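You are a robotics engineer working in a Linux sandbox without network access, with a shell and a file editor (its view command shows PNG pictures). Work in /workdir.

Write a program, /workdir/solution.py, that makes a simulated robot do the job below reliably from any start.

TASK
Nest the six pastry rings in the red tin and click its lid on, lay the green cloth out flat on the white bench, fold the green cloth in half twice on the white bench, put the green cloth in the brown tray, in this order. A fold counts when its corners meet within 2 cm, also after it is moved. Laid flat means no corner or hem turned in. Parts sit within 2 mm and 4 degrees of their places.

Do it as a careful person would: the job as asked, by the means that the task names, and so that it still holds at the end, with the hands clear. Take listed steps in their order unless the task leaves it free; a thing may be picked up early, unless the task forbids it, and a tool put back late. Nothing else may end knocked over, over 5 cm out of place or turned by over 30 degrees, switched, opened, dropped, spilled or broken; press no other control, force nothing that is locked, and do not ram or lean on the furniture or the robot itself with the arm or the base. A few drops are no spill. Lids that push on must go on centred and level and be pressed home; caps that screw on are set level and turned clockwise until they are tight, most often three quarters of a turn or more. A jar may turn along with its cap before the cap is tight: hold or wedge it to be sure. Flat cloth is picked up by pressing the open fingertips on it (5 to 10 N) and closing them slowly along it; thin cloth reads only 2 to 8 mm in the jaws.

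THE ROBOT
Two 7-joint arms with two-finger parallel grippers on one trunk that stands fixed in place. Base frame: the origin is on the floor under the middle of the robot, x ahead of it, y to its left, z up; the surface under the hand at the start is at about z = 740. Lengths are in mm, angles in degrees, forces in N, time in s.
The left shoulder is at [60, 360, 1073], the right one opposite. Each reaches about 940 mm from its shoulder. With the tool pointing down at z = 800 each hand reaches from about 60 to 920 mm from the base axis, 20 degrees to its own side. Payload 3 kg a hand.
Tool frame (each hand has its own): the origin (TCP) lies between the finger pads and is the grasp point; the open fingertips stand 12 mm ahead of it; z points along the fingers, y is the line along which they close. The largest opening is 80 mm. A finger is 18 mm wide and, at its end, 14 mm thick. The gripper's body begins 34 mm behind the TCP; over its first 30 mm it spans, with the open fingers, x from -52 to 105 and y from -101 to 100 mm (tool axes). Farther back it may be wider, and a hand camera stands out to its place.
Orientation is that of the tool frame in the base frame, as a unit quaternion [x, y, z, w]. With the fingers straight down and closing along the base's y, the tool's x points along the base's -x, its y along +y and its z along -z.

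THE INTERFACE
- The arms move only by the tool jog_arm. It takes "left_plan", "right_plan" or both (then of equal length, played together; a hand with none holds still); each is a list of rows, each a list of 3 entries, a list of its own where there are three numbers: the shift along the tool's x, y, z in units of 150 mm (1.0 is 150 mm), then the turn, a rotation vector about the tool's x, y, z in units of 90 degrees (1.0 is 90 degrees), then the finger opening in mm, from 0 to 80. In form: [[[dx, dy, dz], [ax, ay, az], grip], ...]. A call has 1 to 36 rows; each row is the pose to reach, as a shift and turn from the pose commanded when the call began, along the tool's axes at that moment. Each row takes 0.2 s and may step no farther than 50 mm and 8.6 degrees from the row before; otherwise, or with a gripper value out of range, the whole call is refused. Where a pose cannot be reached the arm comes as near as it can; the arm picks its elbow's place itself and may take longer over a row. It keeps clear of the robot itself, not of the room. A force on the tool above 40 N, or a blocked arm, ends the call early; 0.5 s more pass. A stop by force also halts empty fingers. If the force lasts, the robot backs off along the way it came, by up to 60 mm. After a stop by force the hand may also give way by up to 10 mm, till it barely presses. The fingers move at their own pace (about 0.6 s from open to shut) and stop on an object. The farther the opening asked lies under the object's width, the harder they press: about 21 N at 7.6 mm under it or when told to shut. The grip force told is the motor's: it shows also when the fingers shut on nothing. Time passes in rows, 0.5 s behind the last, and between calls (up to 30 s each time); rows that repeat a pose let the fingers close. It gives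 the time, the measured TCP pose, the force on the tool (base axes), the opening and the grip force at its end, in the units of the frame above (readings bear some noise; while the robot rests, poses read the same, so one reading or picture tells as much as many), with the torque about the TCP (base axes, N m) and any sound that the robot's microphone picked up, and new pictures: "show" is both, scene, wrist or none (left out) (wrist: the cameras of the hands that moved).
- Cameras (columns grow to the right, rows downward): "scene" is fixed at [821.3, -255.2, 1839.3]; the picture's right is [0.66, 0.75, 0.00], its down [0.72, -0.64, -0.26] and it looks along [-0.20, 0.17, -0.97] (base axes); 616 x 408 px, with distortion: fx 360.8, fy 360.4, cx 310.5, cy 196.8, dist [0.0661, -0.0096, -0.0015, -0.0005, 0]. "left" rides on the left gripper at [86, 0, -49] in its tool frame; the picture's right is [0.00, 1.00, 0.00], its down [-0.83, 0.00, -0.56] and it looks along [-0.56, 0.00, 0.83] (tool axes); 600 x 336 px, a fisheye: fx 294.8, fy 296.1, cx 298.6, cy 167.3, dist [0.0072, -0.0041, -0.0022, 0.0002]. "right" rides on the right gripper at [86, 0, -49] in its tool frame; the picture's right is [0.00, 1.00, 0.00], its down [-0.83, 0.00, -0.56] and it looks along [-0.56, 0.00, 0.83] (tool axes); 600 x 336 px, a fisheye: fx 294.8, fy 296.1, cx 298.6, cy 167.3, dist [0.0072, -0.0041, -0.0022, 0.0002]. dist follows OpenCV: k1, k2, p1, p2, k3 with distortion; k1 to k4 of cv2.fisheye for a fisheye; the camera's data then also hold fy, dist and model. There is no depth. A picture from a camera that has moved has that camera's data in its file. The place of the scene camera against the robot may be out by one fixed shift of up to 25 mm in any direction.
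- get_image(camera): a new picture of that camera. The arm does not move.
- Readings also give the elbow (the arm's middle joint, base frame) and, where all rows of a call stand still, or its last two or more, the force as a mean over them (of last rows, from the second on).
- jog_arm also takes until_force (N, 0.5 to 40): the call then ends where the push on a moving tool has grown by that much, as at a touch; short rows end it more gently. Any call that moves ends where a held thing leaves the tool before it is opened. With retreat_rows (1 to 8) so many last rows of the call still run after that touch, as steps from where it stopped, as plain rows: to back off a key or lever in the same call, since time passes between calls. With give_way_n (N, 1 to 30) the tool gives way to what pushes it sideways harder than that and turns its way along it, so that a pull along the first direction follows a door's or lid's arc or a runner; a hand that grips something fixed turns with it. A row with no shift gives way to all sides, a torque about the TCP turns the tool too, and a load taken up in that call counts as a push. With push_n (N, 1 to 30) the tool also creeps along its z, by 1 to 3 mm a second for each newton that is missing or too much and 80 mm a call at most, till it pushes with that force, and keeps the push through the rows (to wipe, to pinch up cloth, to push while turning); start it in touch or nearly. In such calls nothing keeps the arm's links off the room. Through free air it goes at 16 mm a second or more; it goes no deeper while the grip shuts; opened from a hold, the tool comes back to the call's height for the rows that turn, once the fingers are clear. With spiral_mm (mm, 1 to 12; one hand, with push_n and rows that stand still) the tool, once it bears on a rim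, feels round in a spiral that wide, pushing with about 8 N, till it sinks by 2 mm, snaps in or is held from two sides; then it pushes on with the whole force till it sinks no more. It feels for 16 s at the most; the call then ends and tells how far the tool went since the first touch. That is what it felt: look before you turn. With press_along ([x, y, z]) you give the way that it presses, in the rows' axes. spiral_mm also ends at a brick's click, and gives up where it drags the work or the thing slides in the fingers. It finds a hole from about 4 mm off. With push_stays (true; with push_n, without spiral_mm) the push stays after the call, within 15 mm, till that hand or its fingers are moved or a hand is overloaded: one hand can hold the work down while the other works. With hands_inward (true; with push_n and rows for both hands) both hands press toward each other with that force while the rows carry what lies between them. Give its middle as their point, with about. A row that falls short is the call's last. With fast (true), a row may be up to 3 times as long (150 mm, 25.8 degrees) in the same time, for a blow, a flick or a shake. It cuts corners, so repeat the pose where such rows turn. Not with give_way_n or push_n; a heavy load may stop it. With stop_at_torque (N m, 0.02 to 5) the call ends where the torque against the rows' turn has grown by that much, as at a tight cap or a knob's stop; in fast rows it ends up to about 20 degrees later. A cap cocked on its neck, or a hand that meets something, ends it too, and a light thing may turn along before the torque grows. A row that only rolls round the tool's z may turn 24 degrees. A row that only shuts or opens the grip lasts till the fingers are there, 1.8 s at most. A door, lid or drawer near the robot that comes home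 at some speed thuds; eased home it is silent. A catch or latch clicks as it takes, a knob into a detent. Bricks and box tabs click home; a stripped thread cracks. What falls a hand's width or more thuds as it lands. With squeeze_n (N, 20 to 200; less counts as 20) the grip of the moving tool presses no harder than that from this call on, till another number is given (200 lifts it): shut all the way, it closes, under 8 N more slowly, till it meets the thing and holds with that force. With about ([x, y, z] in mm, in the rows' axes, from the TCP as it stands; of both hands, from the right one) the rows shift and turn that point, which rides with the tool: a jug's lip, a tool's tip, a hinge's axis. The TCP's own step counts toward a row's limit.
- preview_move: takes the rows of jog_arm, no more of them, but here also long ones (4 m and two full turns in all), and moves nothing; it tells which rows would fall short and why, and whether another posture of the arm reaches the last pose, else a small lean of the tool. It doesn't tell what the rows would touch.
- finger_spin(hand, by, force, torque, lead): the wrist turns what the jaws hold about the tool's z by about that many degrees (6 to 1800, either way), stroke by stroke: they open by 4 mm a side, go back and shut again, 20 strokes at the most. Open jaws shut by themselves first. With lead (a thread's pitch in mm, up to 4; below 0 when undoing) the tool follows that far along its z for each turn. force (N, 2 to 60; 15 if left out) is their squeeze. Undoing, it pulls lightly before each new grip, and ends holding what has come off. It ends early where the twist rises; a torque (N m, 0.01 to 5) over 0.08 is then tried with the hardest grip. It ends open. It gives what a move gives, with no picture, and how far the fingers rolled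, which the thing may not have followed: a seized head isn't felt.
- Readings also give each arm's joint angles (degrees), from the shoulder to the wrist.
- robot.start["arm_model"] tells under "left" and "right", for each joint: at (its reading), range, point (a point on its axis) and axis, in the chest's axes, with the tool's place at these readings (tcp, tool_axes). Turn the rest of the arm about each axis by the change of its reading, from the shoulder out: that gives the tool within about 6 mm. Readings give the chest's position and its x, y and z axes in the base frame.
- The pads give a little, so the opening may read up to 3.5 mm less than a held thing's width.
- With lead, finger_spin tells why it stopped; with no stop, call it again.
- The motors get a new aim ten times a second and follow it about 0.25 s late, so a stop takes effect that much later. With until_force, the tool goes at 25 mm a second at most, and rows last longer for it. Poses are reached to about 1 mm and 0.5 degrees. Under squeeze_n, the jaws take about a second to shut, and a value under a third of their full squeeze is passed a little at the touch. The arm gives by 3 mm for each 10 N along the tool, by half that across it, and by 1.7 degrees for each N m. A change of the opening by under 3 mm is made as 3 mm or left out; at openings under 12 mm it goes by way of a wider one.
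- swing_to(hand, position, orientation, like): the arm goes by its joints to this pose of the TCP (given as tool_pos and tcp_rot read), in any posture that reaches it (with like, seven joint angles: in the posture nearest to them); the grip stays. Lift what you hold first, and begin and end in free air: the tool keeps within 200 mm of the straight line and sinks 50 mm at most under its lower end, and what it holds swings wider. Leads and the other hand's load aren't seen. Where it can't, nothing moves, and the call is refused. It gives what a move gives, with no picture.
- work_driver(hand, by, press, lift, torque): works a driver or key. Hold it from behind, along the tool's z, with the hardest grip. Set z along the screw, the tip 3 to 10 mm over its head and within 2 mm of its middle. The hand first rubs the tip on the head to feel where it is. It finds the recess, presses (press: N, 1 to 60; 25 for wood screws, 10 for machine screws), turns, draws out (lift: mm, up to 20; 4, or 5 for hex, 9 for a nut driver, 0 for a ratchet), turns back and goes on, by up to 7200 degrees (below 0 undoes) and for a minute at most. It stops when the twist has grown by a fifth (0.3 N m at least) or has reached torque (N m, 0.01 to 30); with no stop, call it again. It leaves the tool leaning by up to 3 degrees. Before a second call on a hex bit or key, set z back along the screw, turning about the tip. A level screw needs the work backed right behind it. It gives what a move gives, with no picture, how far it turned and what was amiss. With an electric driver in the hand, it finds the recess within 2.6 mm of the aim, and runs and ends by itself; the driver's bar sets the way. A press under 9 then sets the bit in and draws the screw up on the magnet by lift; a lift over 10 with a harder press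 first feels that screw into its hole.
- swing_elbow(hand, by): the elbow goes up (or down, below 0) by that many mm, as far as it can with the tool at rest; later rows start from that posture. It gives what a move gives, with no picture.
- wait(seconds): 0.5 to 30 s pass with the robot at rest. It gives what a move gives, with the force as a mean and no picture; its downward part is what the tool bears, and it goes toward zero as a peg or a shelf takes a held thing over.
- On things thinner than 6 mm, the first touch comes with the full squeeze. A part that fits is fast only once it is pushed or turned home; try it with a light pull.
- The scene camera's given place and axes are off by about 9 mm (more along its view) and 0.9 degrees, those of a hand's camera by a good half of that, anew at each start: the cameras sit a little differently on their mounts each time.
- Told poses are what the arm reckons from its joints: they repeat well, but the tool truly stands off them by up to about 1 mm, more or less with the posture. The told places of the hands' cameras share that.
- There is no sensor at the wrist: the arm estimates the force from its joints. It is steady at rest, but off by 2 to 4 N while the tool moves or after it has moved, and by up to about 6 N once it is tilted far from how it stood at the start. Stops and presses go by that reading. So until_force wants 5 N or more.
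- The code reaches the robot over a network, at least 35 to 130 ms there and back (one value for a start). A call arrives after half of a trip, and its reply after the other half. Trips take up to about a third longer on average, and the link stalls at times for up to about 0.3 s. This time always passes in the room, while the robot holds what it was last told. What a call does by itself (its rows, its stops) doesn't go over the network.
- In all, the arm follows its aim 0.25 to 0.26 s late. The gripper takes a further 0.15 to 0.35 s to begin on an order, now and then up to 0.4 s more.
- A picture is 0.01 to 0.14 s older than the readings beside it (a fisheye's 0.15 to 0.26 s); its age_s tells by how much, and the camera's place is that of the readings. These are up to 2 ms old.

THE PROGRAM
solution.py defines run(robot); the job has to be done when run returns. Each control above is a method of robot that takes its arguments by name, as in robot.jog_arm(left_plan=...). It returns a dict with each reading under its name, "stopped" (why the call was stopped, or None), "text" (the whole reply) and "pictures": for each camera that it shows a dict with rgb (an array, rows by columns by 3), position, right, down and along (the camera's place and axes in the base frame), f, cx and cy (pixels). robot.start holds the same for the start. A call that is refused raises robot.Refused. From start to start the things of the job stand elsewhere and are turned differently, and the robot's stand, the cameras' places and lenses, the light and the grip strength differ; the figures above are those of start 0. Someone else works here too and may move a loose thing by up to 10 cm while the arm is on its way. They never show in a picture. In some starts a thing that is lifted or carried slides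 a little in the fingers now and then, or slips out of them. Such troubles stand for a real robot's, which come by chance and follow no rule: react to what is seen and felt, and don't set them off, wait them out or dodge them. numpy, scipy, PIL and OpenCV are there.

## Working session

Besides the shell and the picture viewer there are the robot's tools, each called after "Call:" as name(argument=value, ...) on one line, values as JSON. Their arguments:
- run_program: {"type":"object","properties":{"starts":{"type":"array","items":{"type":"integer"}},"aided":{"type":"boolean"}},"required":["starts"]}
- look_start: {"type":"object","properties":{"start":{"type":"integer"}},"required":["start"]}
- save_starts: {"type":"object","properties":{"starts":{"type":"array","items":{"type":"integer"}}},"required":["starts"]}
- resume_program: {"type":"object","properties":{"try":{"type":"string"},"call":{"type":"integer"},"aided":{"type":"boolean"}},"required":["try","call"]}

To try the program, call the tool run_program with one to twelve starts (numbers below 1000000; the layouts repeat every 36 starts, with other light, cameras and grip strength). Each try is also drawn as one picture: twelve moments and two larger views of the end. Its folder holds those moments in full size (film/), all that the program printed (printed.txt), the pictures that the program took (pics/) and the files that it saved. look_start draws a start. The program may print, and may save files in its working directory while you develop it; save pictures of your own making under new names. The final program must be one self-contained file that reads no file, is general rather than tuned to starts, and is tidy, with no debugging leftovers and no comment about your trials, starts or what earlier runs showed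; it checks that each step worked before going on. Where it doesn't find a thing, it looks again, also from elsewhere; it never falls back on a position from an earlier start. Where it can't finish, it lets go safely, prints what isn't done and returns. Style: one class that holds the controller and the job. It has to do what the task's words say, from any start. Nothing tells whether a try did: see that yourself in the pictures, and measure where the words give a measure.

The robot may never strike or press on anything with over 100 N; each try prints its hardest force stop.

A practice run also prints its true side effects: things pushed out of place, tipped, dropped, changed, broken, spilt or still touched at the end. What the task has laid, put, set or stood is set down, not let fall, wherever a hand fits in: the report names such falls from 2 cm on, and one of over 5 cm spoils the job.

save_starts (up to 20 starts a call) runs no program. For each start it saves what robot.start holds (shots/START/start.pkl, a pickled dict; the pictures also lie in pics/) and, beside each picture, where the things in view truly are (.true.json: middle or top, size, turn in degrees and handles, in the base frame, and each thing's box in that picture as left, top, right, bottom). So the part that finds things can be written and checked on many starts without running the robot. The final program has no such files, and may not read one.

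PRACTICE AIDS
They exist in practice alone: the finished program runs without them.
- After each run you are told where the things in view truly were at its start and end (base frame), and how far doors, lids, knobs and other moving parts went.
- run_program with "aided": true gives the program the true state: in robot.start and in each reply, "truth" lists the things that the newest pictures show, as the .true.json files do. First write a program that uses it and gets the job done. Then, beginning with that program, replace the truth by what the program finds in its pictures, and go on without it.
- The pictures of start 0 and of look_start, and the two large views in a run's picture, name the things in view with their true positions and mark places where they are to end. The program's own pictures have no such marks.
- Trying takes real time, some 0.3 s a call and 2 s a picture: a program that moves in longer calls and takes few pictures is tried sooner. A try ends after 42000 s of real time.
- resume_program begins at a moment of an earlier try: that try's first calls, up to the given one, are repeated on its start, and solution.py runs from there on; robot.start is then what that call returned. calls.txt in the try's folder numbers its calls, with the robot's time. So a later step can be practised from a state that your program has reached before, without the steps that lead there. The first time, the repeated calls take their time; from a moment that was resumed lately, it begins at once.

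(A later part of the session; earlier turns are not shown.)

```bash
cd /workdir && cat src/20_cloth_vision.py src/30_control.py
```

```text
# ---------------------------------------------------------------- the cloth in pictures

def cloth_map(shots, z=BENCH_Z + 2):
    """The map cells that the cloth covers."""
    seen = sum(map_of(shot, shot.visible, z) for shot in shots)
    green = sum(map_of(shot, colour_mask(shot, "cloth") * shot.visible, z) for shot in shots)
    mask = (green > np.maximum(0.5 * seen, 0.3)).astype(np.uint8)
    mask = cv2.morphologyEx(cv2.morphologyEx(mask, cv2.MORPH_OPEN, disc(3)), cv2.MORPH_CLOSE, disc(3))
    return mask, seen > 0.5


def border(mask, near):
    """The outline, anticlockwise in even steps, of the big patch of a map that is nearest to a place."""
    contours = cv2.findContours(mask, cv2.RETR_EXTERNAL, cv2.CHAIN_APPROX_NONE)[0]
    contours = [c for c in contours if cv2.contourArea(c) * CELL ** 2 > 4000]
    if not contours:
        raise Failed("the cloth is not found")
    spot = tuple(float(v) for v in to_cells(near))
    points = to_bench(max(contours, key=lambda c: cv2.pointPolygonTest(c, spot, True))[:, 0])
    points = gaussian_filter1d(points, 1.2, axis=0, mode="wrap")
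    if area(points) < 0:
        points = points[::-1]
    closed = np.vstack([points, points[:1]])
    run = np.r_[0, np.cumsum(np.linalg.norm(np.diff(closed, axis=0), axis=1))]
    steps = np.arange(0, run[-1] - 1, CELL)
    points = np.c_[np.interp(steps, run, closed[:, 0]), np.interp(steps, run, closed[:, 1])]
    tangents = unit(np.roll(points, -2, axis=0) - np.roll(points, 2, axis=0))
    return points + 0.45 * CELL * tangents[:, ::-1] * [1, -1]


def cross(a, b):
    return a[..., 0] * b[..., 1] - a[..., 1] * b[..., 0]


def area(points):
    return cross(points, np.roll(points, -1, axis=0)).sum() / 2


def fit_line(points):
    """A point on the line through these points, and its direction from the first to the last."""
    middle = points.mean(axis=0)
    along = np.linalg.svd(points - middle)[2][0]
    return middle, along * np.sign((points[-1] - points[0]) @ along)


def meet(first, second):
    """Where two lines cross."""
    return first[0] + first[1] * cross(second[0] - first[0], second[1]) / cross(first[1], second[1])


def find_corners(points):
    """The jutting corners of an outline."""
    ahead, behind = (unit(np.roll(points, -step, axis=0) - points) for step in (14, -14))
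    angles = np.degrees(np.arctan2(cross(ahead, behind), (ahead * behind).sum(axis=1))) % 360
    corners = []
    for index in np.flatnonzero((angles < 135) & (angles == minimum_filter1d(angles, 29, mode="wrap"))):
        sides = [np.take(points, index + way * np.arange(3, 22), axis=0, mode="wrap") for way in (1, -1)]
        lines = [fit_line(side) for side in sides]
        angle = np.degrees(np.arccos(np.clip(lines[0][1] @ lines[1][1], -1, 1)))
        apex = meet(*lines) if 25 < angle < 150 else points[index]
        blunt = float(np.linalg.norm(apex - points[index]))
        corners.append(SimpleNamespace(
            index=index, tip=apex if blunt < 5 else points[index], angle=angle, blunt=blunt,
            inward=unit(ahead[index] + behind[index]), edges=[line[1] for line in lines],
            rough=max(np.abs(cross(side - line[0], line[1])).max() for side, line in zip(sides, lines))))
    return corners


class Job:
    """The robot's controller and the job."""

    def __init__(self, robot):
        self.robot = robot
        self.state = robot.start
        chest = np.array(self.state["chest position"])
        self.shoulder = {h: chest + self.state["arm_model"][h]["point"][0] for h in HANDS}
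        self.grip = {hand: 80.0 for hand in HANDS}
        self.mount = {hand: np.zeros(7) for hand in HANDS}
        self.tint = {}
        self.places = {}
        self.nested = []
        self.pile = np.zeros((0, 2))
        self.load = {hand: None for hand in HANDS}
        self.hold = np.zeros(3)
        self.off_centre = {hand: 0.0 for hand in HANDS}
        self.tin_bias = 0.0
        self.snapped = False

    # ------------------------------------------------------------ arms

    def pose(self, hand):
        """The hand's pose, with its yaw unwound as far as the wrist is."""
        position = np.array(self.state[hand + "_tool_pos"], float)
        axes = Rotation.from_quat(self.state[hand + "_tcp_rot"]).as_matrix()
        yaw, tilt, roll = Rotation.from_matrix(axes @ DOWN).as_euler("ZYX", degrees=True)
        wound = self.bearing(hand, position) + SIDE[hand] * self.state[hand + "_joint angles"][6]
        return np.r_[position, wound + wrap(yaw - wound), tilt, roll]

    def gap(self, hand):
        return self.state[hand + "_finger_gap"]

    def bearing(self, hand, xy):
        return heading(xy[:2] - self.shoulder[hand][:2])

    def slack(self, hand, pose):
        """How far a pose lies within the arm's reach and the wrist's range; below 0, outside."""
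        axis = tool_axes(pose)[:, 2]
        wrist = pose[:3] - 207 * axis - self.shoulder[hand]
        depth = wrist @ axis
        span = np.hypot(np.linalg.norm(wrist - depth * axis) - 88, depth)
        twist = SIDE[hand] * (pose[3] - self.bearing(hand, pose))
        return min(712 - span, span - 245, 2 * (twist + 192), 2 * (102 - twist))

    def path_slack(self, hand, poses):
        return min(self.slack(hand, a + (b - a) * t) for a, b in zip(poses, poses[1:])
                   for t in np.linspace(0, 1, 9)[1:])

    def move(self, paths, speed=220.0, dwell=0, **options):
        """Takes hands through lists of poses together; tells whether they got there."""
        poses = {hand: [self.pose(hand)] for hand in paths}
        for goals in zip(*paths.values()):
            steps = [goal - poses[hand][-1] for hand, goal in zip(paths, goals)]
            count = int(np.ceil(max(max(np.linalg.norm(step[:3]) / min(0.2 * speed, 48),
                                        (np.linalg.norm(step[3:5]) + abs(step[5])) / 8, 1e-3)
                                    for step in steps)))
            for hand, step in zip(paths, steps):
                start = poses[hand][-1]
                poses[hand] += [start + step * (i + 1) / count for i in range(count)]
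        poses = {hand: rows[1:] + rows[-1:] * dwell for hand, rows in poses.items()}
        for first in range(0, len(next(iter(poses.values()))), 36):
            chunk = {hand: rows[first:first + 36] for hand, rows in poses.items()}
            self.jog({hand: self.rows(hand, rows) for hand, rows in chunk.items()}, **options)
            if self.state["stopped"] or any(np.linalg.norm(self.pose(hand)[:3] - rows[-1][:3]) > 16
                                            for hand, rows in chunk.items()):
                return False
        return True

    def rows(self, hand, poses):
        here = self.pose(hand)
        axes = tool_axes(here)
        return [[((pose[:3] - here[:3]) @ axes / 150).tolist(),
                 (Rotation.from_matrix(axes.T @ tool_axes(pose)).as_rotvec(degrees=True) / 90).tolist(),
                 self.grip[hand]] for pose in poses]

    def jog(self, plans, **options):
        self.state = self.robot.jog_arm(**{h + "_plan": rows for h, rows in plans.items()}, **options)
        self.snapped |= any(line.startswith("heard") and ("snap" in line or "click" in line)
                            for line in self.state["text"].splitlines())

    def go(self, hand, *poses, **options):
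        return self.move({hand: poses}, **options)

    def settle(self, hand, pose):
        """Goes to a pose close by, as exactly as the arm can."""
        for _ in range(3):
            self.go(hand, pose, speed=120, dwell=1)
            if np.linalg.norm(self.pose(hand)[:2] - pose[:2]) < 0.4:
                break

    def fingers(self, hands, *openings, **options):
        """Takes the fingers through these openings while the hands stand still."""
        openings = [float(np.clip(opening, 0, 80)) for opening in openings]
        self.jog({hand: [[[0, 0, 0], [0, 0, 0], opening] for opening in openings] for hand in hands},
                 **options)
        self.grip.update({hand: openings[-1] for hand in hands})

    def route(self, hand, start, goal, z):
        """Poses that lead from start to goal at the height z or above, within reach."""
        ends = [raised(start, max(start[2], z)), raised(goal, max(goal[2], z))]
        routes = [ends]
        bearings = [self.bearing(hand, end) for end in ends]
        for radius in (560, 460, 660):
            easy = [np.r_[self.shoulder[hand][:2] + radius * direction(bearing), end[2:]]
                    for bearing, end in zip(bearings, ends)]
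            routes.append([ends[0], *easy, ends[1]])
        return max(routes, key=lambda poses: min(self.path_slack(hand, poses), 0)) + [goal]

    def travel(self, hand, goal, z=SAFE_Z, **options):
        poses = self.route(hand, self.pose(hand), goal, z)
        moving = [b for a, b in zip([self.pose(hand)] + poses, poses) if np.abs(b - a).max() > 1]
        return self.go(hand, *(moving or [goal]), **options)

    def park(self, hand):
        """Takes a hand out of the other's way."""
        rest = pose_at([400, SIDE[hand] * 470], 1060)
        if np.linalg.norm(self.pose(hand) - rest) > 10:
            self.travel(hand, rest)
            self.straighten(hand)

    def straighten(self, hand):
        """Brings the elbow back on top if it has wandered off."""
        joints = self.state[hand + "_joint angles"]
        if abs(joints[2]) > 45 or abs(joints[4]) > 60:
            pose = self.pose(hand)
            bearing = self.bearing(hand, pose)
            like = [-SIDE[hand] * bearing, 0, 0, 135, 0, 45, SIDE[hand] * (pose[3] - bearing)]
            try:
                self.state = self.robot.swing_to(
                    hand=hand, position=pose[:3].tolist(),
                    orientation=self.state[hand + "_tcp_rot"], like=[float(q) for q in like])
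            except self.robot.Refused:
                pass

    # ------------------------------------------------------------ cameras

    def shoot(self, hand):
        picture = self.robot.get_image(camera=hand)["pictures"][hand]
        if hand not in self.tint:
            self.tint[hand] = bench_tint(picture["rgb"])
        return make_shot(picture, hand, self.pose(hand), self.gap(hand), self.tint[hand], self.mount[hand])

    def look_from(self, hand, pose, z=SAFE_Z):
        self.travel(hand, pose, z, dwell=3)
        return self.shoot(hand)

    def view_pose(self, hand, xy, height, yaw=0.0):
        """A pose within reach from which the camera, about this high, has xy in mid view."""
        for tilt in (30, 20, 10, 0, -10):
            pose = pose_at(xy, BENCH_Z, yaw, tilt)
            axes = tool_axes(pose)
            ray = axes @ unit([-0.44, 0.0, 0.90])
            pose[:3] += ray * height / ray[2] - axes @ CAMERA
            if self.slack(hand, pose) > 15:
                return pose
        middle = self.shoulder[hand][:2] + 520 * direction(self.bearing(hand, pose))
        if np.linalg.norm(middle - xy) < 30:
            return pose_at(middle, 1000, 0, 20)
        return self.view_pose(hand, xy + 30 * unit(middle - xy), height, yaw)
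```

```bash
cd /workdir && cat src/50_cloth.py dev/dev.py dev/cd.py dev/c2.py build.sh
```

```text
    # ------------------------------------------------------------ making room

    def slide_tin(self, xy):
        """Takes the closed tin by its knob and shifts it, barely off the bench, without turning it."""
        for _ in range(4):
            hand = self.tin_hand()
            self.park(OTHER[hand])
            foot = self.seat("lid")
            if np.linalg.norm(foot[:2] - xy) < 12:
                return
            grasps = [pose_at(foot, foot[2] + hold_height("lid"), self.bearing(hand, foot) + SIDE[hand] * twist, tilt)
                      for tilt in TILTS for twist in sorted(range(-180, 91, 15), key=abs)]
            grasp = max(grasps, key=lambda pose: min(8, self.slack(hand, self.close_view(hand, pose)), self.path_slack(
                hand, [shifted(pose, 50 * UP), pose, np.r_[xy, pose[2:]], np.r_[xy, pose[2] + 50, pose[3:]]])))
            self.grip[hand] = KNOB + 16
            fits = detect_round(self.look_from(hand, self.close_view(hand, grasp)), "lid", foot[2])
            if not fits:
                self.find_closed_tin()
                continue
            self.places["tin"] = np.r_[fits[0].foot[:2], BENCH_Z]
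            if np.linalg.norm(fits[0].foot - foot) > 12:
                continue
            grasp[:2] = fits[0].foot[:2]
            self.go(hand, shifted(grasp, 45 * UP), shifted(grasp, 20 * UP), speed=150)
            self.grasp(hand, "lid", grasp, fits[0].foot)
            start = shifted(self.pose(hand), 2 * UP)
            goal = np.r_[xy, start[2:]]
            ease = np.r_[unit(goal - start)[:2], 0.0] * 6
            if self.go(hand, start, shifted(start, ease), shifted(start, 3 * ease), shifted(goal, -3 * ease),
                       shifted(goal, -ease), goal, speed=100):
                self.go(hand, shifted(goal, -5 * UP), until_force=6)
            self.places["tin"] = np.r_[self.pose(hand)[:2], BENCH_Z]
            self.release(hand)

    # ------------------------------------------------------------ handling the cloth

    def lean(self, hand, xy, z, yaw):
        """A pose at this place that leans outward no more than reach calls for."""
        pivot = np.r_[across(direction(self.bearing(hand, np.asarray(xy)))), 0.0]
        poses = []
        for angle in (0, 10, 20, 30, 40, -10):
            turn = Rotation.from_rotvec(-angle * pivot, degrees=True) * Rotation.from_euler("Z", yaw, degrees=True)
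            angles = turn.as_euler("ZYX", degrees=True)
            poses.append(pose_at(xy, z, yaw + wrap(angles[0] - yaw), *angles[1:]))
        return max(poses, key=lambda pose: min(self.slack(hand, pose), 15))

    def wound(self, hand, xy, yaw):
        """This yaw, or the nearest that the wrist can reach at a place."""
        middle = self.bearing(hand, np.asarray(xy)) - SIDE[hand] * 45
        return middle + np.clip(wrap(yaw - middle), -138, 138)

    def see_cloth(self, hand, xy, height=430.0):
        """The cloth's outline, seen from above this place."""
        self.grip[hand] = 80.0
        shot = self.look_from(hand, self.view_pose(hand, np.asarray(xy, float), height))
        return border(cloth_map([shot])[0], xy)

    def pinch(self, hand, xy, yaw, opening=34.0, force=7, clear=785.0):
        """Pinches the cloth at a place, raising a ridge that runs along the yaw."""
        self.grip[hand] = opening
        if abs(wrap(self.wound(hand, xy, yaw) - yaw)) > 20:
            yaw += 180
        pose = max((pose_at(xy, PRESS_Z, self.wound(hand, xy, yaw), tilt) for tilt in (0, 8, -8, 16, -15, 24)),
                   key=lambda pose: min(self.slack(hand, pose), 8))
        self.travel(hand, raised(pose, clear), z=max(clear, 840), dwell=2)
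        self.go(hand, raised(pose, PRESS_Z - 6), until_force=6)
        self.fingers([hand], *np.linspace(opening, 0, 4)[1:], 0, push_n=force)

    def pinch_corner(self, hand, corner, depth=26.0, **options):
        self.pinch(hand, corner.tip + depth * corner.inward, heading(corner.inward), **options)

    def holds_cloth(self, hand):
        """Whether the camera sees cloth hanging from the fingertips."""
        shot = self.shoot(hand)
        tips = np.array([[x, y, z] for x in (-6, 0, 6) for y in (-3, 0, 3) for z in (16, 20, 24)])
        return sample(colour_mask(shot, "cloth"), project(shot, shot.pose[:3] + tips @ tool_axes(shot.pose).T)).mean()

    def let_go(self, hands, opening=34.0, **options):
        """Opens the fingers and lifts them off the cloth."""
        self.fingers(hands, opening / 2, opening, opening, **options)
        self.move({hand: [shifted(self.pose(hand), 70 * UP)] for hand in hands}, speed=150)

    def trail(self, hand):
        """Hangs the cloth from a hand and lays its lower end out on the bench; gives where that is."""
        side, (x, y) = SIDE[hand], self.work
        top = BENCH_Z + np.hypot(*CLOTH) + 20
        x, yaw = min(x, 580), -side * 80
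        here = self.pose(hand)
        self.go(hand, self.lean(hand, here[:2], 860, here[3]),
                self.lean(hand, [x, y - side * 150], top, yaw), speed=260, dwell=4)
        self.holds_cloth(hand)
        self.go(hand, self.lean(hand, [x, y + side * 20], top - 150, yaw),
                self.lean(hand, [x, y + side * 420], 930, yaw), speed=220)
        return np.array([x, y - side * 90])

    def take_tail(self, hand, near):
        """Pinches the free end of the cloth that the other hand trails."""
        points = self.see_cloth(hand, near, 330)
        away = unit(near - self.pose(OTHER[hand])[:2])
        corners = [c for c in find_corners(points) if c.tip @ away > (points @ away).max() - 25]
        self.pinch_corner(hand, min(corners, key=lambda c: c.angle - c.tip @ away))

    def carry_edge(self, stations, span, toe, **options):
        """Takes both hands, span apart along y and turned in by toe, through (x, z) stations."""
        return self.move({hand: [self.lean(hand, [x, self.work[1] + SIDE[hand] * span / 2], z, -SIDE[hand] * toe)
                                 for x, z in stations] for hand in HANDS}, **options)

    def stretch(self, x, z, least, most, toe):
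        """Pulls the cloth taut between the hands; gives how far apart they are then."""
        self.carry_edge([(x, z)], least, toe, speed=200, dwell=2)
        self.carry_edge([(x, z)], most, toe, speed=60, until_force=6)
        return float(np.linalg.norm(self.pose(LEFT)[:3] - self.pose(RIGHT)[:3]))

    def lay(self, end, way, hang, span, toe):
        """Lays down the cloth that hangs this far from both hands; they go this way along x to the end."""
        self.carry_edge([(end - way * (0.75 * hang + 70), BENCH_Z + 0.8 * hang), (end - way * 40, BENCH_Z + 42),
                         (end, PRESS_Z + 6)], span, toe, speed=150, dwell=1)


import pickle, time, traceback
np.set_printoptions(precision=1, suppress=True, linewidth=220)
def log(*a):
    with open('log.txt','a') as f: print(*a,file=f)
def tname(n): return n.replace(' pastry ring','').replace('red tin lid','lid').replace('red tin','tin').replace('green cloth','cloth')
class Dev(Job):
    n=0
    def __init__(s,robot):
        super().__init__(robot); s.T={}; s.see(robot.start); s.t0=time.time()
    def see(s,r):
        for t in r.get('truth') or []: s.T[tname(t['name'])]=t
    def log(s,*a): log(f"[{s.state['clock']:.0f}s p{s.n}]",*a)
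    def jog(s,plans,**o):
        super().jog(plans,**o)
        for l in s.state['text'].split('\n'):
            if not l.startswith(('left_','right_','chest','clock','left joints allow','right joints allow')) and 'as much as was asked' not in l: s.log('  !',l[:200])
    def shoot(s,hand):
        real=s.robot.get_image; box={}
        class P:
            def get_image(_,camera):
                box['r']=real(camera=camera); return box['r']
        rob=s.robot; s.robot=P()
        try: shot=super().shoot(hand)
        finally: s.robot=rob
        s.n+=1; s.see(box['r']); shot.n=s.n
        pickle.dump((box['r']['pictures'][hand],box['r'].get('truth'),dict(hand=hand,pose=shot.pose,gap=s.gap(hand),tint=s.tint[hand],mount=s.mount[hand])),open(f'p{s.n:03d}_{hand}.pkl','wb'))
        return shot
    def scene(s):
        r=s.robot.get_image(camera='scene'); s.n+=1; s.see(r)
        pickle.dump((r['pictures']['scene'],r.get('truth'),{}),open(f'p{s.n:03d}_scene.pkl','wb'))
def traced(name,show=lambda s,a,r:''):
    f=getattr(Job,name)
    def g(s,*a,**k):
        try: r=f(s,*a,**k)
        except Failed as e:
            s.log(name,'FAILED',e); raise
        s.log(name,*[x for x in a if isinstance(x,str)],show(s,a,r)); return r
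    setattr(Dev,name,g)
def guarded(s,f):
    try: f()
    except Failed as e: s.log('FAILED',e); print('FAILED',e)
    except Exception: s.log(traceback.format_exc()); print(traceback.format_exc()[-400:])
    s.log('END real',int(time.time()-s.t0))
def own(s):
    c=s.T.get('cloth')
    return f"own {[[int(round(v)) for v in p] for p in c['own_corners']]} open {c['lies_open']} top {c['top_z']}".replace(', ',',') if c else ''
def mapimg(s,shot,points=None,marks=()):
    rgb=pickle.load(open(f'p{shot.n:03d}_{shot.hand}.pkl','rb'))[0]['rgb']
    im=map_of(shot,np.ascontiguousarray(rgb[...,::-1]))
    if points is not None:
        for c in find_corners(points): cv2.circle(im,tuple(int(v) for v in to_cells(c.tip)),4,(0,255,255),1)
    for p in (s.T.get('cloth') or {}).get('own_corners',[]): cv2.drawMarker(im,tuple(int(v) for v in to_cells(p)),(0,0,255),cv2.MARKER_CROSS,5,1)
    cv2.imwrite(f'm{shot.n:03d}.jpg',im[:400,130:650][::-1,::-1])
_shoot=Dev.shoot
def shoot(s,hand):
    s.last=_shoot(s,hand); return s.last
Dev.shoot=shoot
def see_show(s,a,r):
    mapimg(s,s.last,r)
    return f"area {area(r)/1e3:.0f} "+' '.join(f"({c.tip[0]:.0f},{c.tip[1]:.0f} a{c.angle:.0f} b{c.blunt:.0f} r{c.rough:.0f})" for c in find_corners(r))+'\n      '+own(s)
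traced('see_cloth',see_show)
traced('pinch',lambda s,a,r:f"{s.pose(a[0])} gap {s.gap(a[0])}")
traced('stretch',lambda s,a,r:f"{r:.0f} gaps {s.gap(LEFT)} {s.gap(RIGHT)} F {s.state['left_contact_force']} {s.state['right_contact_force']}")
traced('trail',lambda s,a,r:f"gap {s.gap(a[0])}")
MOUNTS={0:([-3.2,-3.3,5.2,.4,-.6,-.8,-.1],[-.8,1.6,-1.7,-.5,.4,-.4,.1]),14:([3.1,5.2,-3.7,-.1,-.3,0,-.1],[-.1,.7,6.9,-.6,.6,-.3,0]),
 21:([-1.6,0,1.7,.2,-.3,.2,.2],[3.2,0,5.4,0,.7,-.4,0]),6:([.9,-.9,7.7,-.1,-.4,.5,0],[-4.3,-.6,1.5,-.2,-.2,0,.2]),9:([-1.9,.2,9.3,-.1,.3,0,.1],[1.1,-.6,3,.3,-.3,-.3,.3])}
def resumed(robot,st=None):
    s=Dev(robot); s.scene()
    if st is not None: s.mount={h:np.array(m,float) for h,m in zip(HANDS,MOUNTS[st])}
    for h in HANDS: s.grip[h]=80. if s.gap(h)>10 else 0.
    return s
def setwork(s):
    b=s.T.get('brown tray') or s.T['shift tray']; t=np.array(b.get('centre',b.get('top'))[:2]); s.tray=t
    s.work=np.array([max(t[0]-160+165,560),max(t[1]+125+320,-20)]); s.log('work',s.work)
traced('holds_cloth',lambda s,a,r:f"{r:.2f} gap {s.gap(a[0])}")
traced('slide_tin',lambda s,a,r:f"{s.places['tin']}")
def gaps(s,tag):
    g=[]
    for i in range(3):
        s.state=s.robot.wait(seconds=.5); g.append([s.gap(h) for h in HANDS])
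    s.log('gaps',tag,np.array(g).T.tolist())
def rings(s):
    s.scene(); s.fill_tin(); setwork(s); s.log('MOUNT',repr({h:s.mount[h].round(2).tolist() for h in HANDS}))
    t=s.places['tin']
    if t[1]<s.work[1]+370 and t[0]<s.work[0]+290: s.slide_tin(np.array([np.clip(t[0],480,700),s.work[1]+430]))
    s.park(LEFT); s.log('RINGS DONE')
def flatten(s):
    s.fingers(HANDS,0,0,0); gaps(s,'empty'); s.fingers(HANDS,80)
    c=np.array(s.T['cloth']['centre'][:2])
    pts=s.see_cloth(RIGHT,c,350); mid=pts.mean(axis=0)
    cs=find_corners(pts); k=max(cs,key=lambda c:np.linalg.norm(c.tip-mid)-abs(c.angle-85)-4*c.blunt-4*c.rough)
    s.pinch_corner(RIGHT,k,clear=830)
    s.take_tail(LEFT,s.trail(RIGHT))
    s.go(RIGHT,s.lean(RIGHT,s.pose(LEFT)[:2]+[0,-300],850,80)); s.let_go([RIGHT]); s.park(RIGHT)
    s.take_tail(RIGHT,s.trail(LEFT))
    x=s.work[0]
    span=s.stretch(x+170,1070,400,600,90); s.scene(); gaps(s,'held')
    s.lay(x-150,-1,300,span-15,90)
    s.let_go([RIGHT])
    pts=s.see_cloth(RIGHT,s.work+[0,-40]); L=s.pose(LEFT)[:2]
    cs=[c for c in find_corners(pts) if c.tip[0]>L[0]+170]
    k=min(cs,key=lambda c:c.tip[1]+c.angle)
    s.pinch_corner(RIGHT,k); d=np.linalg.norm(s.pose(RIGHT)[:2]-L)
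    s.move({h:[shifted(s.pose(h),100*UP)] for h in HANDS})
    span=s.stretch(x-250,1120,d-50,500,135); s.scene(); s.holds_cloth(LEFT); s.holds_cloth(RIGHT)
    s.lay(x+150,1,340,span-10,135)
    s.let_go(HANDS); s.park(RIGHT)
    s.see_cloth(LEFT,s.work+[20,0],480); s.scene()
def run(robot):
    s=Dev(robot); guarded(s,lambda:(rings(s),flatten(s)))
#!/bin/bash
cd /workdir
if [ -n "$1" ]; then cat src/[1-8]*.py dev/dev.py "$@" > solution.py; else cat src/*.py > solution.py; fi
python3 -m py_compile solution.py && date
```

```bash
cd /workdir && cat src/40_rings.py; cat pk.py mont.py dev/off.py; nproc; free -g
```

```text
    # ------------------------------------------------------------ finding the tin and its rings

    def survey(self, names):
        """Looks over the bench until these things are found; returns the pictures."""
        views = [((420, 280), 380, 0), ((700, 280), 380, 0), ((560, 130), 330, -85),
                 ((560, 420), 330, -85), ((800, 100), 260, 0), ((800, 430), 260, 0),
                 ((330, 100), 260, 0), ((330, 430), 260, 0), ((560, -150), 330, -30)]
        self.park(RIGHT)
        shots, found = [], {name: [] for name in ROUND}
        for xy, height, yaw in views:
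            shots.append(self.look_from(LEFT, self.view_pose(LEFT, np.array(xy), height, yaw)))
            for name in {*names, "lid"}:
                found[name] += [fit for fit in detect_round(shots[-1], name)
                                if fit.match > (0.5 if name == "tin" else 0.62)]
            found["tin"] = [fit for fit in found["tin"] if not any(
                np.linalg.norm(fit.foot - lid.foot) < 45 and lid.match > 0.7 for lid in found["lid"])]
            if all(found[name] for name in names) and len(shots) >= 2:
                break
        for name in names:
            if not found[name]:
                raise Failed(f"the {label(name)} is not found")
            self.places[name] = max(found[name], key=lambda fit: fit.match + sum(
                other.match * other.count for other in found[name]
                if np.linalg.norm(other.foot - fit.foot) < 20)).foot
        return shots

    def calibrate(self, shots):
        """Finds how the hand cameras sit on their mounts, from views of the rings all round."""
        rings = np.array([self.places[name][:2] for name in RINGS])
        middle = (rings.mean(axis=0) + [560, 280]) / 2
        shots.append(self.look_from(LEFT, self.view_pose(LEFT, middle, 270, self.bearing(LEFT, middle) + 80)))
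        near = min(rings[1:], key=lambda xy: np.linalg.norm(xy - [560, 280]))
        for twist in (85, -5, -95, -185):
            shots.append(self.look_from(LEFT, pose_at(near, 824, self.bearing(LEFT, near) + twist), z=824))
        shots.append(self.look_from(LEFT, self.view_pose(LEFT, middle, 270, self.bearing(LEFT, middle) - 175)))
        self.park(LEFT)
        near = min(rings, key=lambda xy: np.linalg.norm(xy - [480, -50]))
        for twist, xy, height in ((0, (middle + near) / 2, 330), (0, near, 150), (90, near, 150),
                                  (-80, near, 190)):
            shots.append(self.look_from(RIGHT, self.view_pose(RIGHT, xy, height, self.bearing(RIGHT, xy) + twist)))
        self.park(RIGHT)
        mounts, self.places = adjust_mounts(shots, self.places, self.mount)
        self.mount.update(mounts)
        green = sum(map_of(shot, colour_mask(shot, "cloth") * shot.visible, BENCH_Z + 25) for shot in shots[:2])
        green = cv2.morphologyEx((green > 0.5).astype(np.uint8), cv2.MORPH_OPEN, disc(9))
        self.pile = to_bench(np.argwhere(green[::6, ::6])[:, ::-1] * 6)

    def locate(self, shot, name):
        """Updates a thing's place from a close picture; gives how far off it was, or None."""
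        known = self.places[name]
        fit = fit_round(shot, name, known)
        if fit.match < 0.6 or np.linalg.norm(fit.foot - known) > 6:
            rival = {"tin": "lid", "lid": "tin"}.get(name)
            fits = [fit for fit in [fit] + detect_round(shot, name)
                    if fit.match >= 0.6 and np.linalg.norm(fit.foot - known) < 130
                    and (rival is None or np.linalg.norm(fit.foot - self.places[rival]) > 40)]
            if not fits:
                return None
            fit = max(fits, key=lambda fit: fit.match * fit.count)
        self.places[name] = fit.foot - (self.tin_bias * sight(shot, fit.foot) if name == "tin" else 0)
        return float(np.linalg.norm(self.places[name] - known))

    def look_at_tin(self):
        """Two close pictures of the tin from different sides; updates its place."""
        for _ in range(4):
            hand = self.tin_hand()
            self.park(OTHER[hand])
            tin, here = self.places["tin"], self.pose(hand)
            views = [view for tilt in TILTS for twist in range(-180, 91, 15) for view in close_views(
                pose_at(tin, tin[2] + 36, self.bearing(hand, tin) + SIDE[hand] * twist, tilt))
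                if self.slack(hand, view) > 5]
            sides = [heading(tin - view[:3] - tool_axes(view) @ CAMERA) for view in views]

            def effort(pair):
                a, b = (views[i] for i in pair)
                return (abs(a[3] - here[3]) / 2 + abs(a[3] - b[3]) + 4 * (a[4] + b[4])
                        + 5 * max(0, 88 - abs(wrap(sides[pair[0]] - sides[pair[1]]))))

            shots = []
            for index in min(np.ndindex(len(views), len(views)), key=effort):
                near = np.linalg.norm(self.pose(hand)[:2] - tin[:2]) < 130
                shots.append(self.look_from(hand, views[index], z=0 if near else 840))
                off = self.locate(shots[-1], "tin")
                if off is None:
                    self.find_again("tin")
                if off is None or off > 15:
                    break
            else:
                fits = [fit_round(shot, "tin", self.places["tin"]).foot for shot in shots]
                self.places["tin"], bias = cross_bearings(shots, fits)
                self.tin_bias = float(np.clip((self.tin_bias + bias) / 2 if self.tin_bias else bias, -2, 2))
                return shots
        raise Failed("the tin is not where it was seen")

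    def notice_moves(self, shot, skip):
        """Notes the other loose things that a picture shows elsewhere; tells whether any is."""
        moved = False
        for name in set(self.places) - {skip, "tin", *self.nested}:
            fits = [fit for fit in detect_round(shot, name) if fit.match > 0.8 and fit.count > 40]
            if fits and 12 < np.linalg.norm(fits[0].foot - self.places[name]) < 130:
                self.places[name], moved = fits[0].foot, True
        return moved

    # ------------------------------------------------------------ planning grasps

    def obstacles(self, skip):
        """Rows of x, y, radius and top of what stands on the bench."""
        rows = []
        for name, foot in self.places.items():
            if name not in skip and name not in self.nested:
                rows.append([*foot[:2], ROUND[name][1], BENCH_Z + (34 if name == "tin" else 31)])
                if name == "lid":
                    rows.append([*foot[:2], KNOB / 2, BENCH_Z + KNOB_TOP])
        return np.reshape(rows, (-1, 4))

    def clearance(self, pose, opening, skip):
        """The least distance of the hand's parts from the things round about."""
        fingers = [[x, side * (opening / 2 + y), z] for x in (-9, 9) for side in (-1, 1)
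                   for y, z in ((0, TIP), (14, TIP), (20, -4), (30, -18))]
        body = [[x, y, -34] for x in (-52, -20, 20, 60, 105) for y in range(-100, 101, 25)]
        points = pose[:3] + np.array(fingers + body) @ tool_axes(pose).T
        things = np.vstack([self.obstacles(skip),
                            np.c_[self.pile, np.tile([-8, BENCH_Z + 40], (len(self.pile), 1))]])
        level = np.linalg.norm(points[:, None, :2] - things[:, :2], axis=2) - things[:, 2]
        return float(np.maximum(level, 2 * (points[:, None, 2] - things[:, 3])).min(initial=100))

    def best_grasp(self, hand, name, foot, tilt):
        """The cost and pose of the best grasp, with this tilt, of a thing whose foot is there."""
        options = [(np.inf, None)]
        skip = (name, "tin") if foot[2] > BENCH_Z else (name,)
        for twist in range(-180, 91, 15):
            yaw = self.bearing(hand, foot) + SIDE[hand] * twist
            pose = pose_at(foot, foot[2] + hold_height(name), yaw, tilt)
            slack = min(self.slack(hand, pose), self.slack(hand, shifted(pose, 60 * UP)),
                        self.slack(hand, self.close_view(hand, pose)))
            room = self.clearance(pose, width(name) + 12, skip) if slack > 0 else 0
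            if room > 2:
                cost = abs(twist) / 30 + tilt / 3 + max(0, 16 - room) + max(0, 25 - slack) / 3
                options.append((cost, pose))
        return min(options, key=lambda option: option[0])

    def close_view(self, hand, grasp):
        """The close view of a grasp's place that is easier to reach."""
        return min(close_views(grasp),
                   key=lambda pose: abs(np.linalg.norm(pose[:2] - self.shoulder[hand][:2]) - 550))

    def seat(self, name):
        return self.places["tin"] + UP * (LID_SEAT if name == "lid" else TIN_FLOOR)

    def plan_transfer(self, name):
        """The hand and grasp for a thing, and where it goes: onto the tin or, failing that, nearer."""
        for target, hands in ((self.seat(name), [self.tin_hand()]), (self.free_spot(name), HANDS)):
            plans = []
            for hand in hands:
                for tilt in TILTS:
                    pick, place = (self.best_grasp(hand, name, foot, tilt) for foot in (self.places[name], target))
                    plans.append(SimpleNamespace(cost=pick[0] + place[0], hand=hand, pick=pick[1],
                                                 place=place[1], final=target[2] > BENCH_Z))
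            plan = min(plans, key=lambda plan: plan.cost)
            if np.isfinite(plan.cost):
                return plan
        raise Failed(f"no hand can grasp the {label(name)}")

    def tin_hand(self):
        """The left hand if it can work at the tin, else the right."""
        able = any(self.best_grasp(LEFT, "lid", self.seat("lid"), tilt)[1] is not None for tilt in TILTS)
        return LEFT if able else RIGHT

    def free_spot(self, name):
        """A place in easy reach of both hands that is as far from the things as can be."""
        things = np.vstack([self.obstacles((name,))[:, :2], self.pile])
        middle = np.mean([foot[:2] for foot in self.places.values()], axis=0)
        spots = [middle + [dx, dy] for dx in range(-100, 101, 20) for dy in range(-160, 121, 20)]

        def merit(xy):
            reaches = [np.linalg.norm(xy - self.shoulder[hand][:2]) for hand in HANDS]
            return (min(np.linalg.norm(things - xy, axis=1).min(), 120) - abs(reaches[0] - 540) / 5
                    - max(0, reaches[1] - 760) / 3)

        return np.r_[max(spots, key=merit), BENCH_Z]

    # ------------------------------------------------------------ moving the rings and the lid

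    def pick_up(self, name):
        """Takes a ring or the lid; gives the plan for it."""
        for _ in range(5):
            plan = self.plan_transfer(name)
            hand, pick = plan.hand, plan.pick
            self.park(OTHER[hand])
            self.grip[hand] = min(width(name) + 12, 80.0)
            shot = self.look_from(hand, self.close_view(hand, pick), z=840)
            off = self.locate(shot, name)
            if off is None:
                self.find_again(name)
            elif not self.notice_moves(shot, name) and off < 8:
                break
        else:
            raise Failed(f"the {label(name)} is not where it was seen")
        pick[:2] = self.places[name][:2]
        self.go(hand, shifted(pick, 45 * UP), shifted(pick, 22 * UP), speed=150)
        self.grasp(hand, name, pick, self.places[name])
        return plan

    def grasp(self, hand, name, pose, foot):
        """Goes down to a pose and grips the thing whose foot is there."""
        if not self.go(hand, shifted(pose, -self.off_centre[hand] * tool_axes(pose)[:, 1]), until_force=8):
            raise Failed(f"the fingers met something on the way to the {label(name)}")
        self.fingers([hand], 0)
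        if abs(self.gap(hand) - width(name) + 0.5) > 3.5:
            raise Failed(f"the grasp of the {label(name)} missed")
        pose = self.pose(hand)
        self.load[hand] = name
        self.hold = (foot - pose[:3]) @ tool_axes(pose)
        self.hold[1] = self.off_centre[hand]

    def carry(self, hand, goal):
        """Carries the held thing to a pose, no higher than the things on the way call for."""
        name, start = self.load[hand], self.pose(hand)
        route = self.route(hand, start, goal, goal[2])
        track = np.array([a[:2] + (b[:2] - a[:2]) * t for a, b in zip(route, route[1:])
                          for t in np.linspace(0, 1, 25)])
        things = np.vstack([self.obstacles((name,)),
                            np.c_[self.pile, np.tile([0, BENCH_Z + 70], (len(self.pile), 1))]])
        distance = np.linalg.norm(track[:, None] - things[:, :2], axis=2).min(axis=0) - things[:, 2]
        top = things[distance < ROUND[name][1] + 15, 3].max(initial=BENCH_Z + 34)
        z = top + 9 + hold_height(name)
        if start[2] < z - 3:
            self.go(hand, raised(start, z), speed=120, dwell=1)
        if not self.state["stopped"]:
            self.travel(hand, goal, z, speed=170, dwell=3)
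        if abs(self.gap(hand) - width(name) + 0.5) > 4 or self.state["stopped"]:
            raise Failed(f"the {label(name)} slipped")

    def held(self, shot, name):
        """The fit of the thing in the fingers."""
        axes = tool_axes(shot.pose)
        foot = shot.pose[:3] + axes @ self.hold
        fit = fit_round(shot, name, foot, reaches=(8, 4, 2))
        if fit.match > 0.75 and np.linalg.norm(fit.foot - foot) < 3:
            aside = (fit.foot - foot) @ axes[:, 1]
            self.off_centre[shot.hand] = self.hold[1] + 0.7 * aside
            fit.foot += (foot + aside * axes[:, 1] - fit.foot) / 2
            return fit
        return max((fit_round(shot, name, foot - UP * sunk, np.eye(3), hinges=[axes[:, 1]], reaches=(14, 6, 2))
                    for sunk in (0, 6)), key=lambda fit: fit.match)

    def aim(self, hand, place):
        """Brings the held thing over the tin; gives the pose at which it would sit in its seat."""
        name = self.load[hand]
        for _ in range(5):
            place[:2] = self.places["tin"][:2]
            self.carry(hand, self.close_view(hand, place))
            shot = self.shoot(hand)
            fit = self.held(shot, name)
            if fit.match < 0.55 or fit.axis[2] < np.cos(np.radians(4.5)):
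                raise Failed(f"the {label(name)} has shifted in the fingers")
            hide_round(shot, name, fit.foot, fit.axis)
            off = self.locate(shot, "tin")
            if off is None:
                raise Failed("the tin is not where it was seen")
            if off < 4:
                return np.r_[self.seat(name) + shot.pose[:3] - fit.foot, shot.pose[3:]]
        raise Failed(f"the {label(name)} could not be brought over the tin")

    def release(self, hand):
        self.fingers([hand], self.gap(hand) + 11)
        self.load[hand] = None
        self.go(hand, shifted(self.pose(hand), 40 * UP), speed=150)

    def set_down(self, hand, pose):
        """Sets the held thing on the bench."""
        name = self.load[hand]
        self.carry(hand, shifted(pose, 45 * UP))
        self.go(hand, shifted(pose, -6 * UP), until_force=6)
        self.places[name] = np.r_[pose[:2], BENCH_Z]
        self.release(hand)

    def lower_into_seat(self, hand, seated):
        """Lowers the held thing from clear above the rings; tells whether it went all the way."""
        lid = self.load[hand] == "lid"
        above = shifted(seated, (30 if lid else 36) * UP)
        self.go(hand, raised(above, max(above[2], self.pose(hand)[2] - 5)), speed=150)
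        self.settle(hand, above)
        if self.go(hand, shifted(seated, (14 if lid else 5) * UP), until_force=6):
            self.settle(hand, shifted(seated, (14 if lid else 5) * UP))
            self.go(hand, shifted(seated, -4 * UP), until_force=6)
        return self.pose(hand)[2] < seated[2] + (7 if lid else 3.5)

    def bring_to_tin(self, name):
        """Picks a thing up and lowers it into its seat; gives the hand, which still holds it."""
        plan = self.pick_up(name)
        if not plan.final:
            self.set_down(plan.hand, plan.place)
            plan = self.pick_up(name)
        if not (plan.final and self.lower_into_seat(plan.hand, self.aim(plan.hand, plan.place))):
            raise Failed(f"the {label(name)} did not go into its seat")
        return plan.hand

    def offset_in_tin(self, name):
        """How far a ring stands from the middle of the tin, or None if it is not seen there."""
        shots, offsets = self.look_at_tin(), []
        for shot in shots:
            tin = fit_round(shot, "tin", self.places["tin"]).foot + TIN_FLOOR * UP
            fit = max((fit_round(shot, name, tin, reaches=reaches)
                       for reaches in ((3, 2), (8, 3, 2), (30, 8, 3, 2))), key=lambda fit: fit.match)
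            if fit.match < 0.45:
                return None
            offsets.append(fit.foot - tin)
        offset, bias = cross_bearings(shots, offsets, self.places["tin"])
        return offset if abs(bias) < 4 else None

    def centre_ring(self, name):
        """Checks that the outermost ring stands in the middle of the tin, and shifts it if not."""
        for _ in range(4):
            offset = self.offset_in_tin(name)
            if offset is None or np.linalg.norm(offset) < 0.9:
                return
            hand, foot = self.tin_hand(), self.seat(name) + offset
            grasp = min((self.best_grasp(hand, name, foot, tilt) for tilt in TILTS), key=lambda option: option[0])[1]
            self.grip[hand] = min(width(name) + 12, 80.0)
            self.travel(hand, shifted(grasp, 22 * UP), z=0)
            self.grasp(hand, name, grasp, foot)
            pose = self.pose(hand)
            grasp = shifted(pose, (self.seat(name) - pose[:3] - tool_axes(pose) @ self.hold) * [1, 1, 0])
            self.settle(hand, shifted(grasp, 2.5 * UP))
            self.go(hand, shifted(grasp, -3 * UP), until_force=6)
            self.release(hand)

    def nest_ring(self, name):
        if name not in self.nested:
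            self.release(self.bring_to_tin(name))
            self.nested.append(name)
        self.centre_ring(name)

    def close_tin(self, name):
        self.snapped = False
        hand = self.bring_to_tin(name)
        for force in (20, 27, 30, 30):
            if not self.snapped:
                self.fingers([hand], *[0] * 8, push_n=force, press_along=(-UP @ tool_axes(self.pose(hand))).tolist())
        if not self.snapped:
            raise Failed("the lid did not click")
        self.release(hand)
        self.nested.append(name)

    # ------------------------------------------------------------ mishaps with the rings and the lid

    def put_aside(self, hand):
        """Frees a hand: what it holds is set down on a free spot."""
        name = self.load[hand]
        if name is not None and name not in self.nested and self.gap(hand) > width(name) - 5:
            pose = self.pose(hand)
            spot = self.free_spot(name)
            yaw = pose[3] + self.bearing(hand, spot) - self.bearing(hand, pose)
            try:
                self.set_down(hand, pose_at(spot, BENCH_Z + hold_height(name), yaw, *pose[4:]))
            except Failed:
                pass
        if self.load[hand] is not None:
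            if name not in self.nested:
                self.places[name] = np.r_[self.pose(hand)[:2], BENCH_Z]
            self.release(hand)

    def find_again(self, name):
        """Finds a thing that was dropped or moved; stands it up if it has fallen on its side."""
        hand = self.tin_hand()
        self.park(OTHER[hand])
        for height, yaw in ((260, 0), (200, -80), (360, 60)):
            xy = self.places[name][:2]
            shot = self.look_from(hand, self.view_pose(hand, xy, height, self.bearing(hand, xy) + SIDE[hand] * yaw))
            self.notice_moves(shot, name)
            fits = [fit for fit in detect_round(shot, name) if fit.match > 0.65 and (
                name != "tin" or "lid" in self.nested or np.linalg.norm(fit.foot - self.places["lid"]) > 45)]
            lying = detect_lying(shot, name) if name in RINGS else None
            if lying is not None and not (fits and fits[0].match > lying.match):
                return self.stand_up(hand, name, lying)
            if fits:
                self.places[name] = fits[0].foot
                return None
        return self.survey([name])

    def stand_up(self, hand, name, fit):
        """Takes a ring that lies on its side and tips it onto its end."""
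        radius, middle = ROUND[name][1], fit.foot + 15 * fit.axis
        yaw = self.bearing(hand, middle) + wrap(heading(fit.axis) - self.bearing(hand, middle), 180)
        self.grip[hand] = min(width(name) + 16, 80.0)
        shot = self.look_from(hand, pose_at(middle, middle[2] + 75, yaw))
        fit = detect_lying(shot, name)
        if fit is None:
            raise Failed(f"the {label(name)} has rolled away")
        middle = fit.foot + 15 * fit.axis
        self.places[name] = np.r_[middle[:2], BENCH_Z]
        pick = pose_at(middle, max(middle[2], BENCH_Z + 16), yaw + wrap(heading(fit.axis) - yaw, 180), -12)
        self.go(hand, shifted(pick, 60 * UP), shifted(pick, (radius + 16) * UP), speed=150)
        self.grasp(hand, name, pick, middle)
        spot = self.free_spot(name)
        place = pose_at(spot, BENCH_Z + 18 + radius / 2, self.bearing(hand, spot), 47)
        self.carry(hand, shifted(place, 50 * UP))
        self.go(hand, shifted(place, -8 * UP), until_force=6)
        self.places[name] = spot
        self.release(hand)

    def take_stock(self, name):
        """After a mishap with a thing: sees to the rings in the tin, and finds the thing."""
        if name in RINGS and name not in self.nested and self.offset_in_tin(name) is not None:
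            self.nested.append(name)
        if name not in self.nested:
            if self.nested:
                self.centre_ring(self.nested[-1])
            self.find_again(name)

    def fill_tin(self):
        self.calibrate(self.survey(list(ROUND)))
        self.look_at_tin()
        for name in (*RINGS, "lid"):
            for attempt in range(6):
                try:
                    if attempt:
                        self.take_stock(name)
                    (self.close_tin if name == "lid" else self.nest_ring)(name)
                    break
                except Failed:
                    for hand in HANDS:
                        self.put_aside(hand)
                    if attempt == 5:
                        raise
import pickle,sys,cv2,numpy as np,glob
from mont import mont
d=sys.argv[1]; cols=int(sys.argv[2]); sc=float(sys.argv[3])
ims=[]
for n in sys.argv[4:]:
    dd=d
    if ':' in n: dd,n=n.split(':'); dd=glob.glob(f'runs/*{dd}')[-1]
    f=glob.glob(f'{dd}/p{int(n):03d}_*.pkl')[0]
    im=cv2.cvtColor(pickle.load(open(f,'rb'))[0]['rgb'],cv2.COLOR_RGB2BGR)
    im=cv2.resize(im,None,fx=sc,fy=sc,interpolation=cv2.INTER_CUBIC if sc>1 else cv2.INTER_AREA)
    cv2.putText(im,n,(3,14),0,.5,(0,255,255),1); ims.append(im)
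cv2.imwrite('view/a.png',mont(ims,cols))
import cv2,numpy as np,sys
def mont(ims,cols):
    h=max(i.shape[0] for i in ims); w=max(i.shape[1] for i in ims)
    rows=(len(ims)+cols-1)//cols
    o=np.zeros((rows*h,cols*w,3),np.uint8)
    for k,i in enumerate(ims):
        o[(k//cols)*h:(k//cols)*h+i.shape[0],(k%cols)*w:(k%cols)*w+i.shape[1]]=i
    return o
if __name__=='__main__':
    out=sys.argv[1]; cols=int(sys.argv[2])
    cv2.imwrite(out,mont([cv2.imread(f) for f in sys.argv[3:]],cols))
import pickle,glob,sys,os
exec(open('/workdir/src/10_head.py').read())
for _f in sorted(glob.glob('/workdir/src/2*.py')): exec(open(_f).read())
sys.path.insert(0,'/workdir')
from mont import mont
np.set_printoptions(precision=2, suppress=True, linewidth=200)
def tname(n): return n.replace(' pastry ring','').replace('red tin lid','lid').replace('red tin','tin').replace('green cloth','cloth')
def load(d,n,mount=None):
    f=glob.glob(f'/workdir/runs/{d}/p{int(n):03d}_*.pkl')[0]
    p,t,m=pickle.load(open(f,'rb'))
    s=make_shot(p,m['hand'],m['pose'],m['gap'],m['tint'],m['mount'] if mount is None else mount)
    s.rgb=p['rgb']; s.T={tname(x['name']):x for x in t or []}; s.meta=m
    return s
def big(s,k=3): return cv2.resize(cv2.cvtColor(s.rgb,cv2.COLOR_RGB2BGR),None,fx=k,fy=k,interpolation=cv2.INTER_CUBIC)
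def dots(im,px,c,k=3,r=2):
    for p in np.reshape(px,(-1,2)): cv2.circle(im,tuple(int(round(v)) for v in (p+.5)*k-.5),r,c,-1)
2
               total        used        free      shared  buff/cache   available
Mem:               3           0           3           0           0           3
Swap:              0           0           0
```

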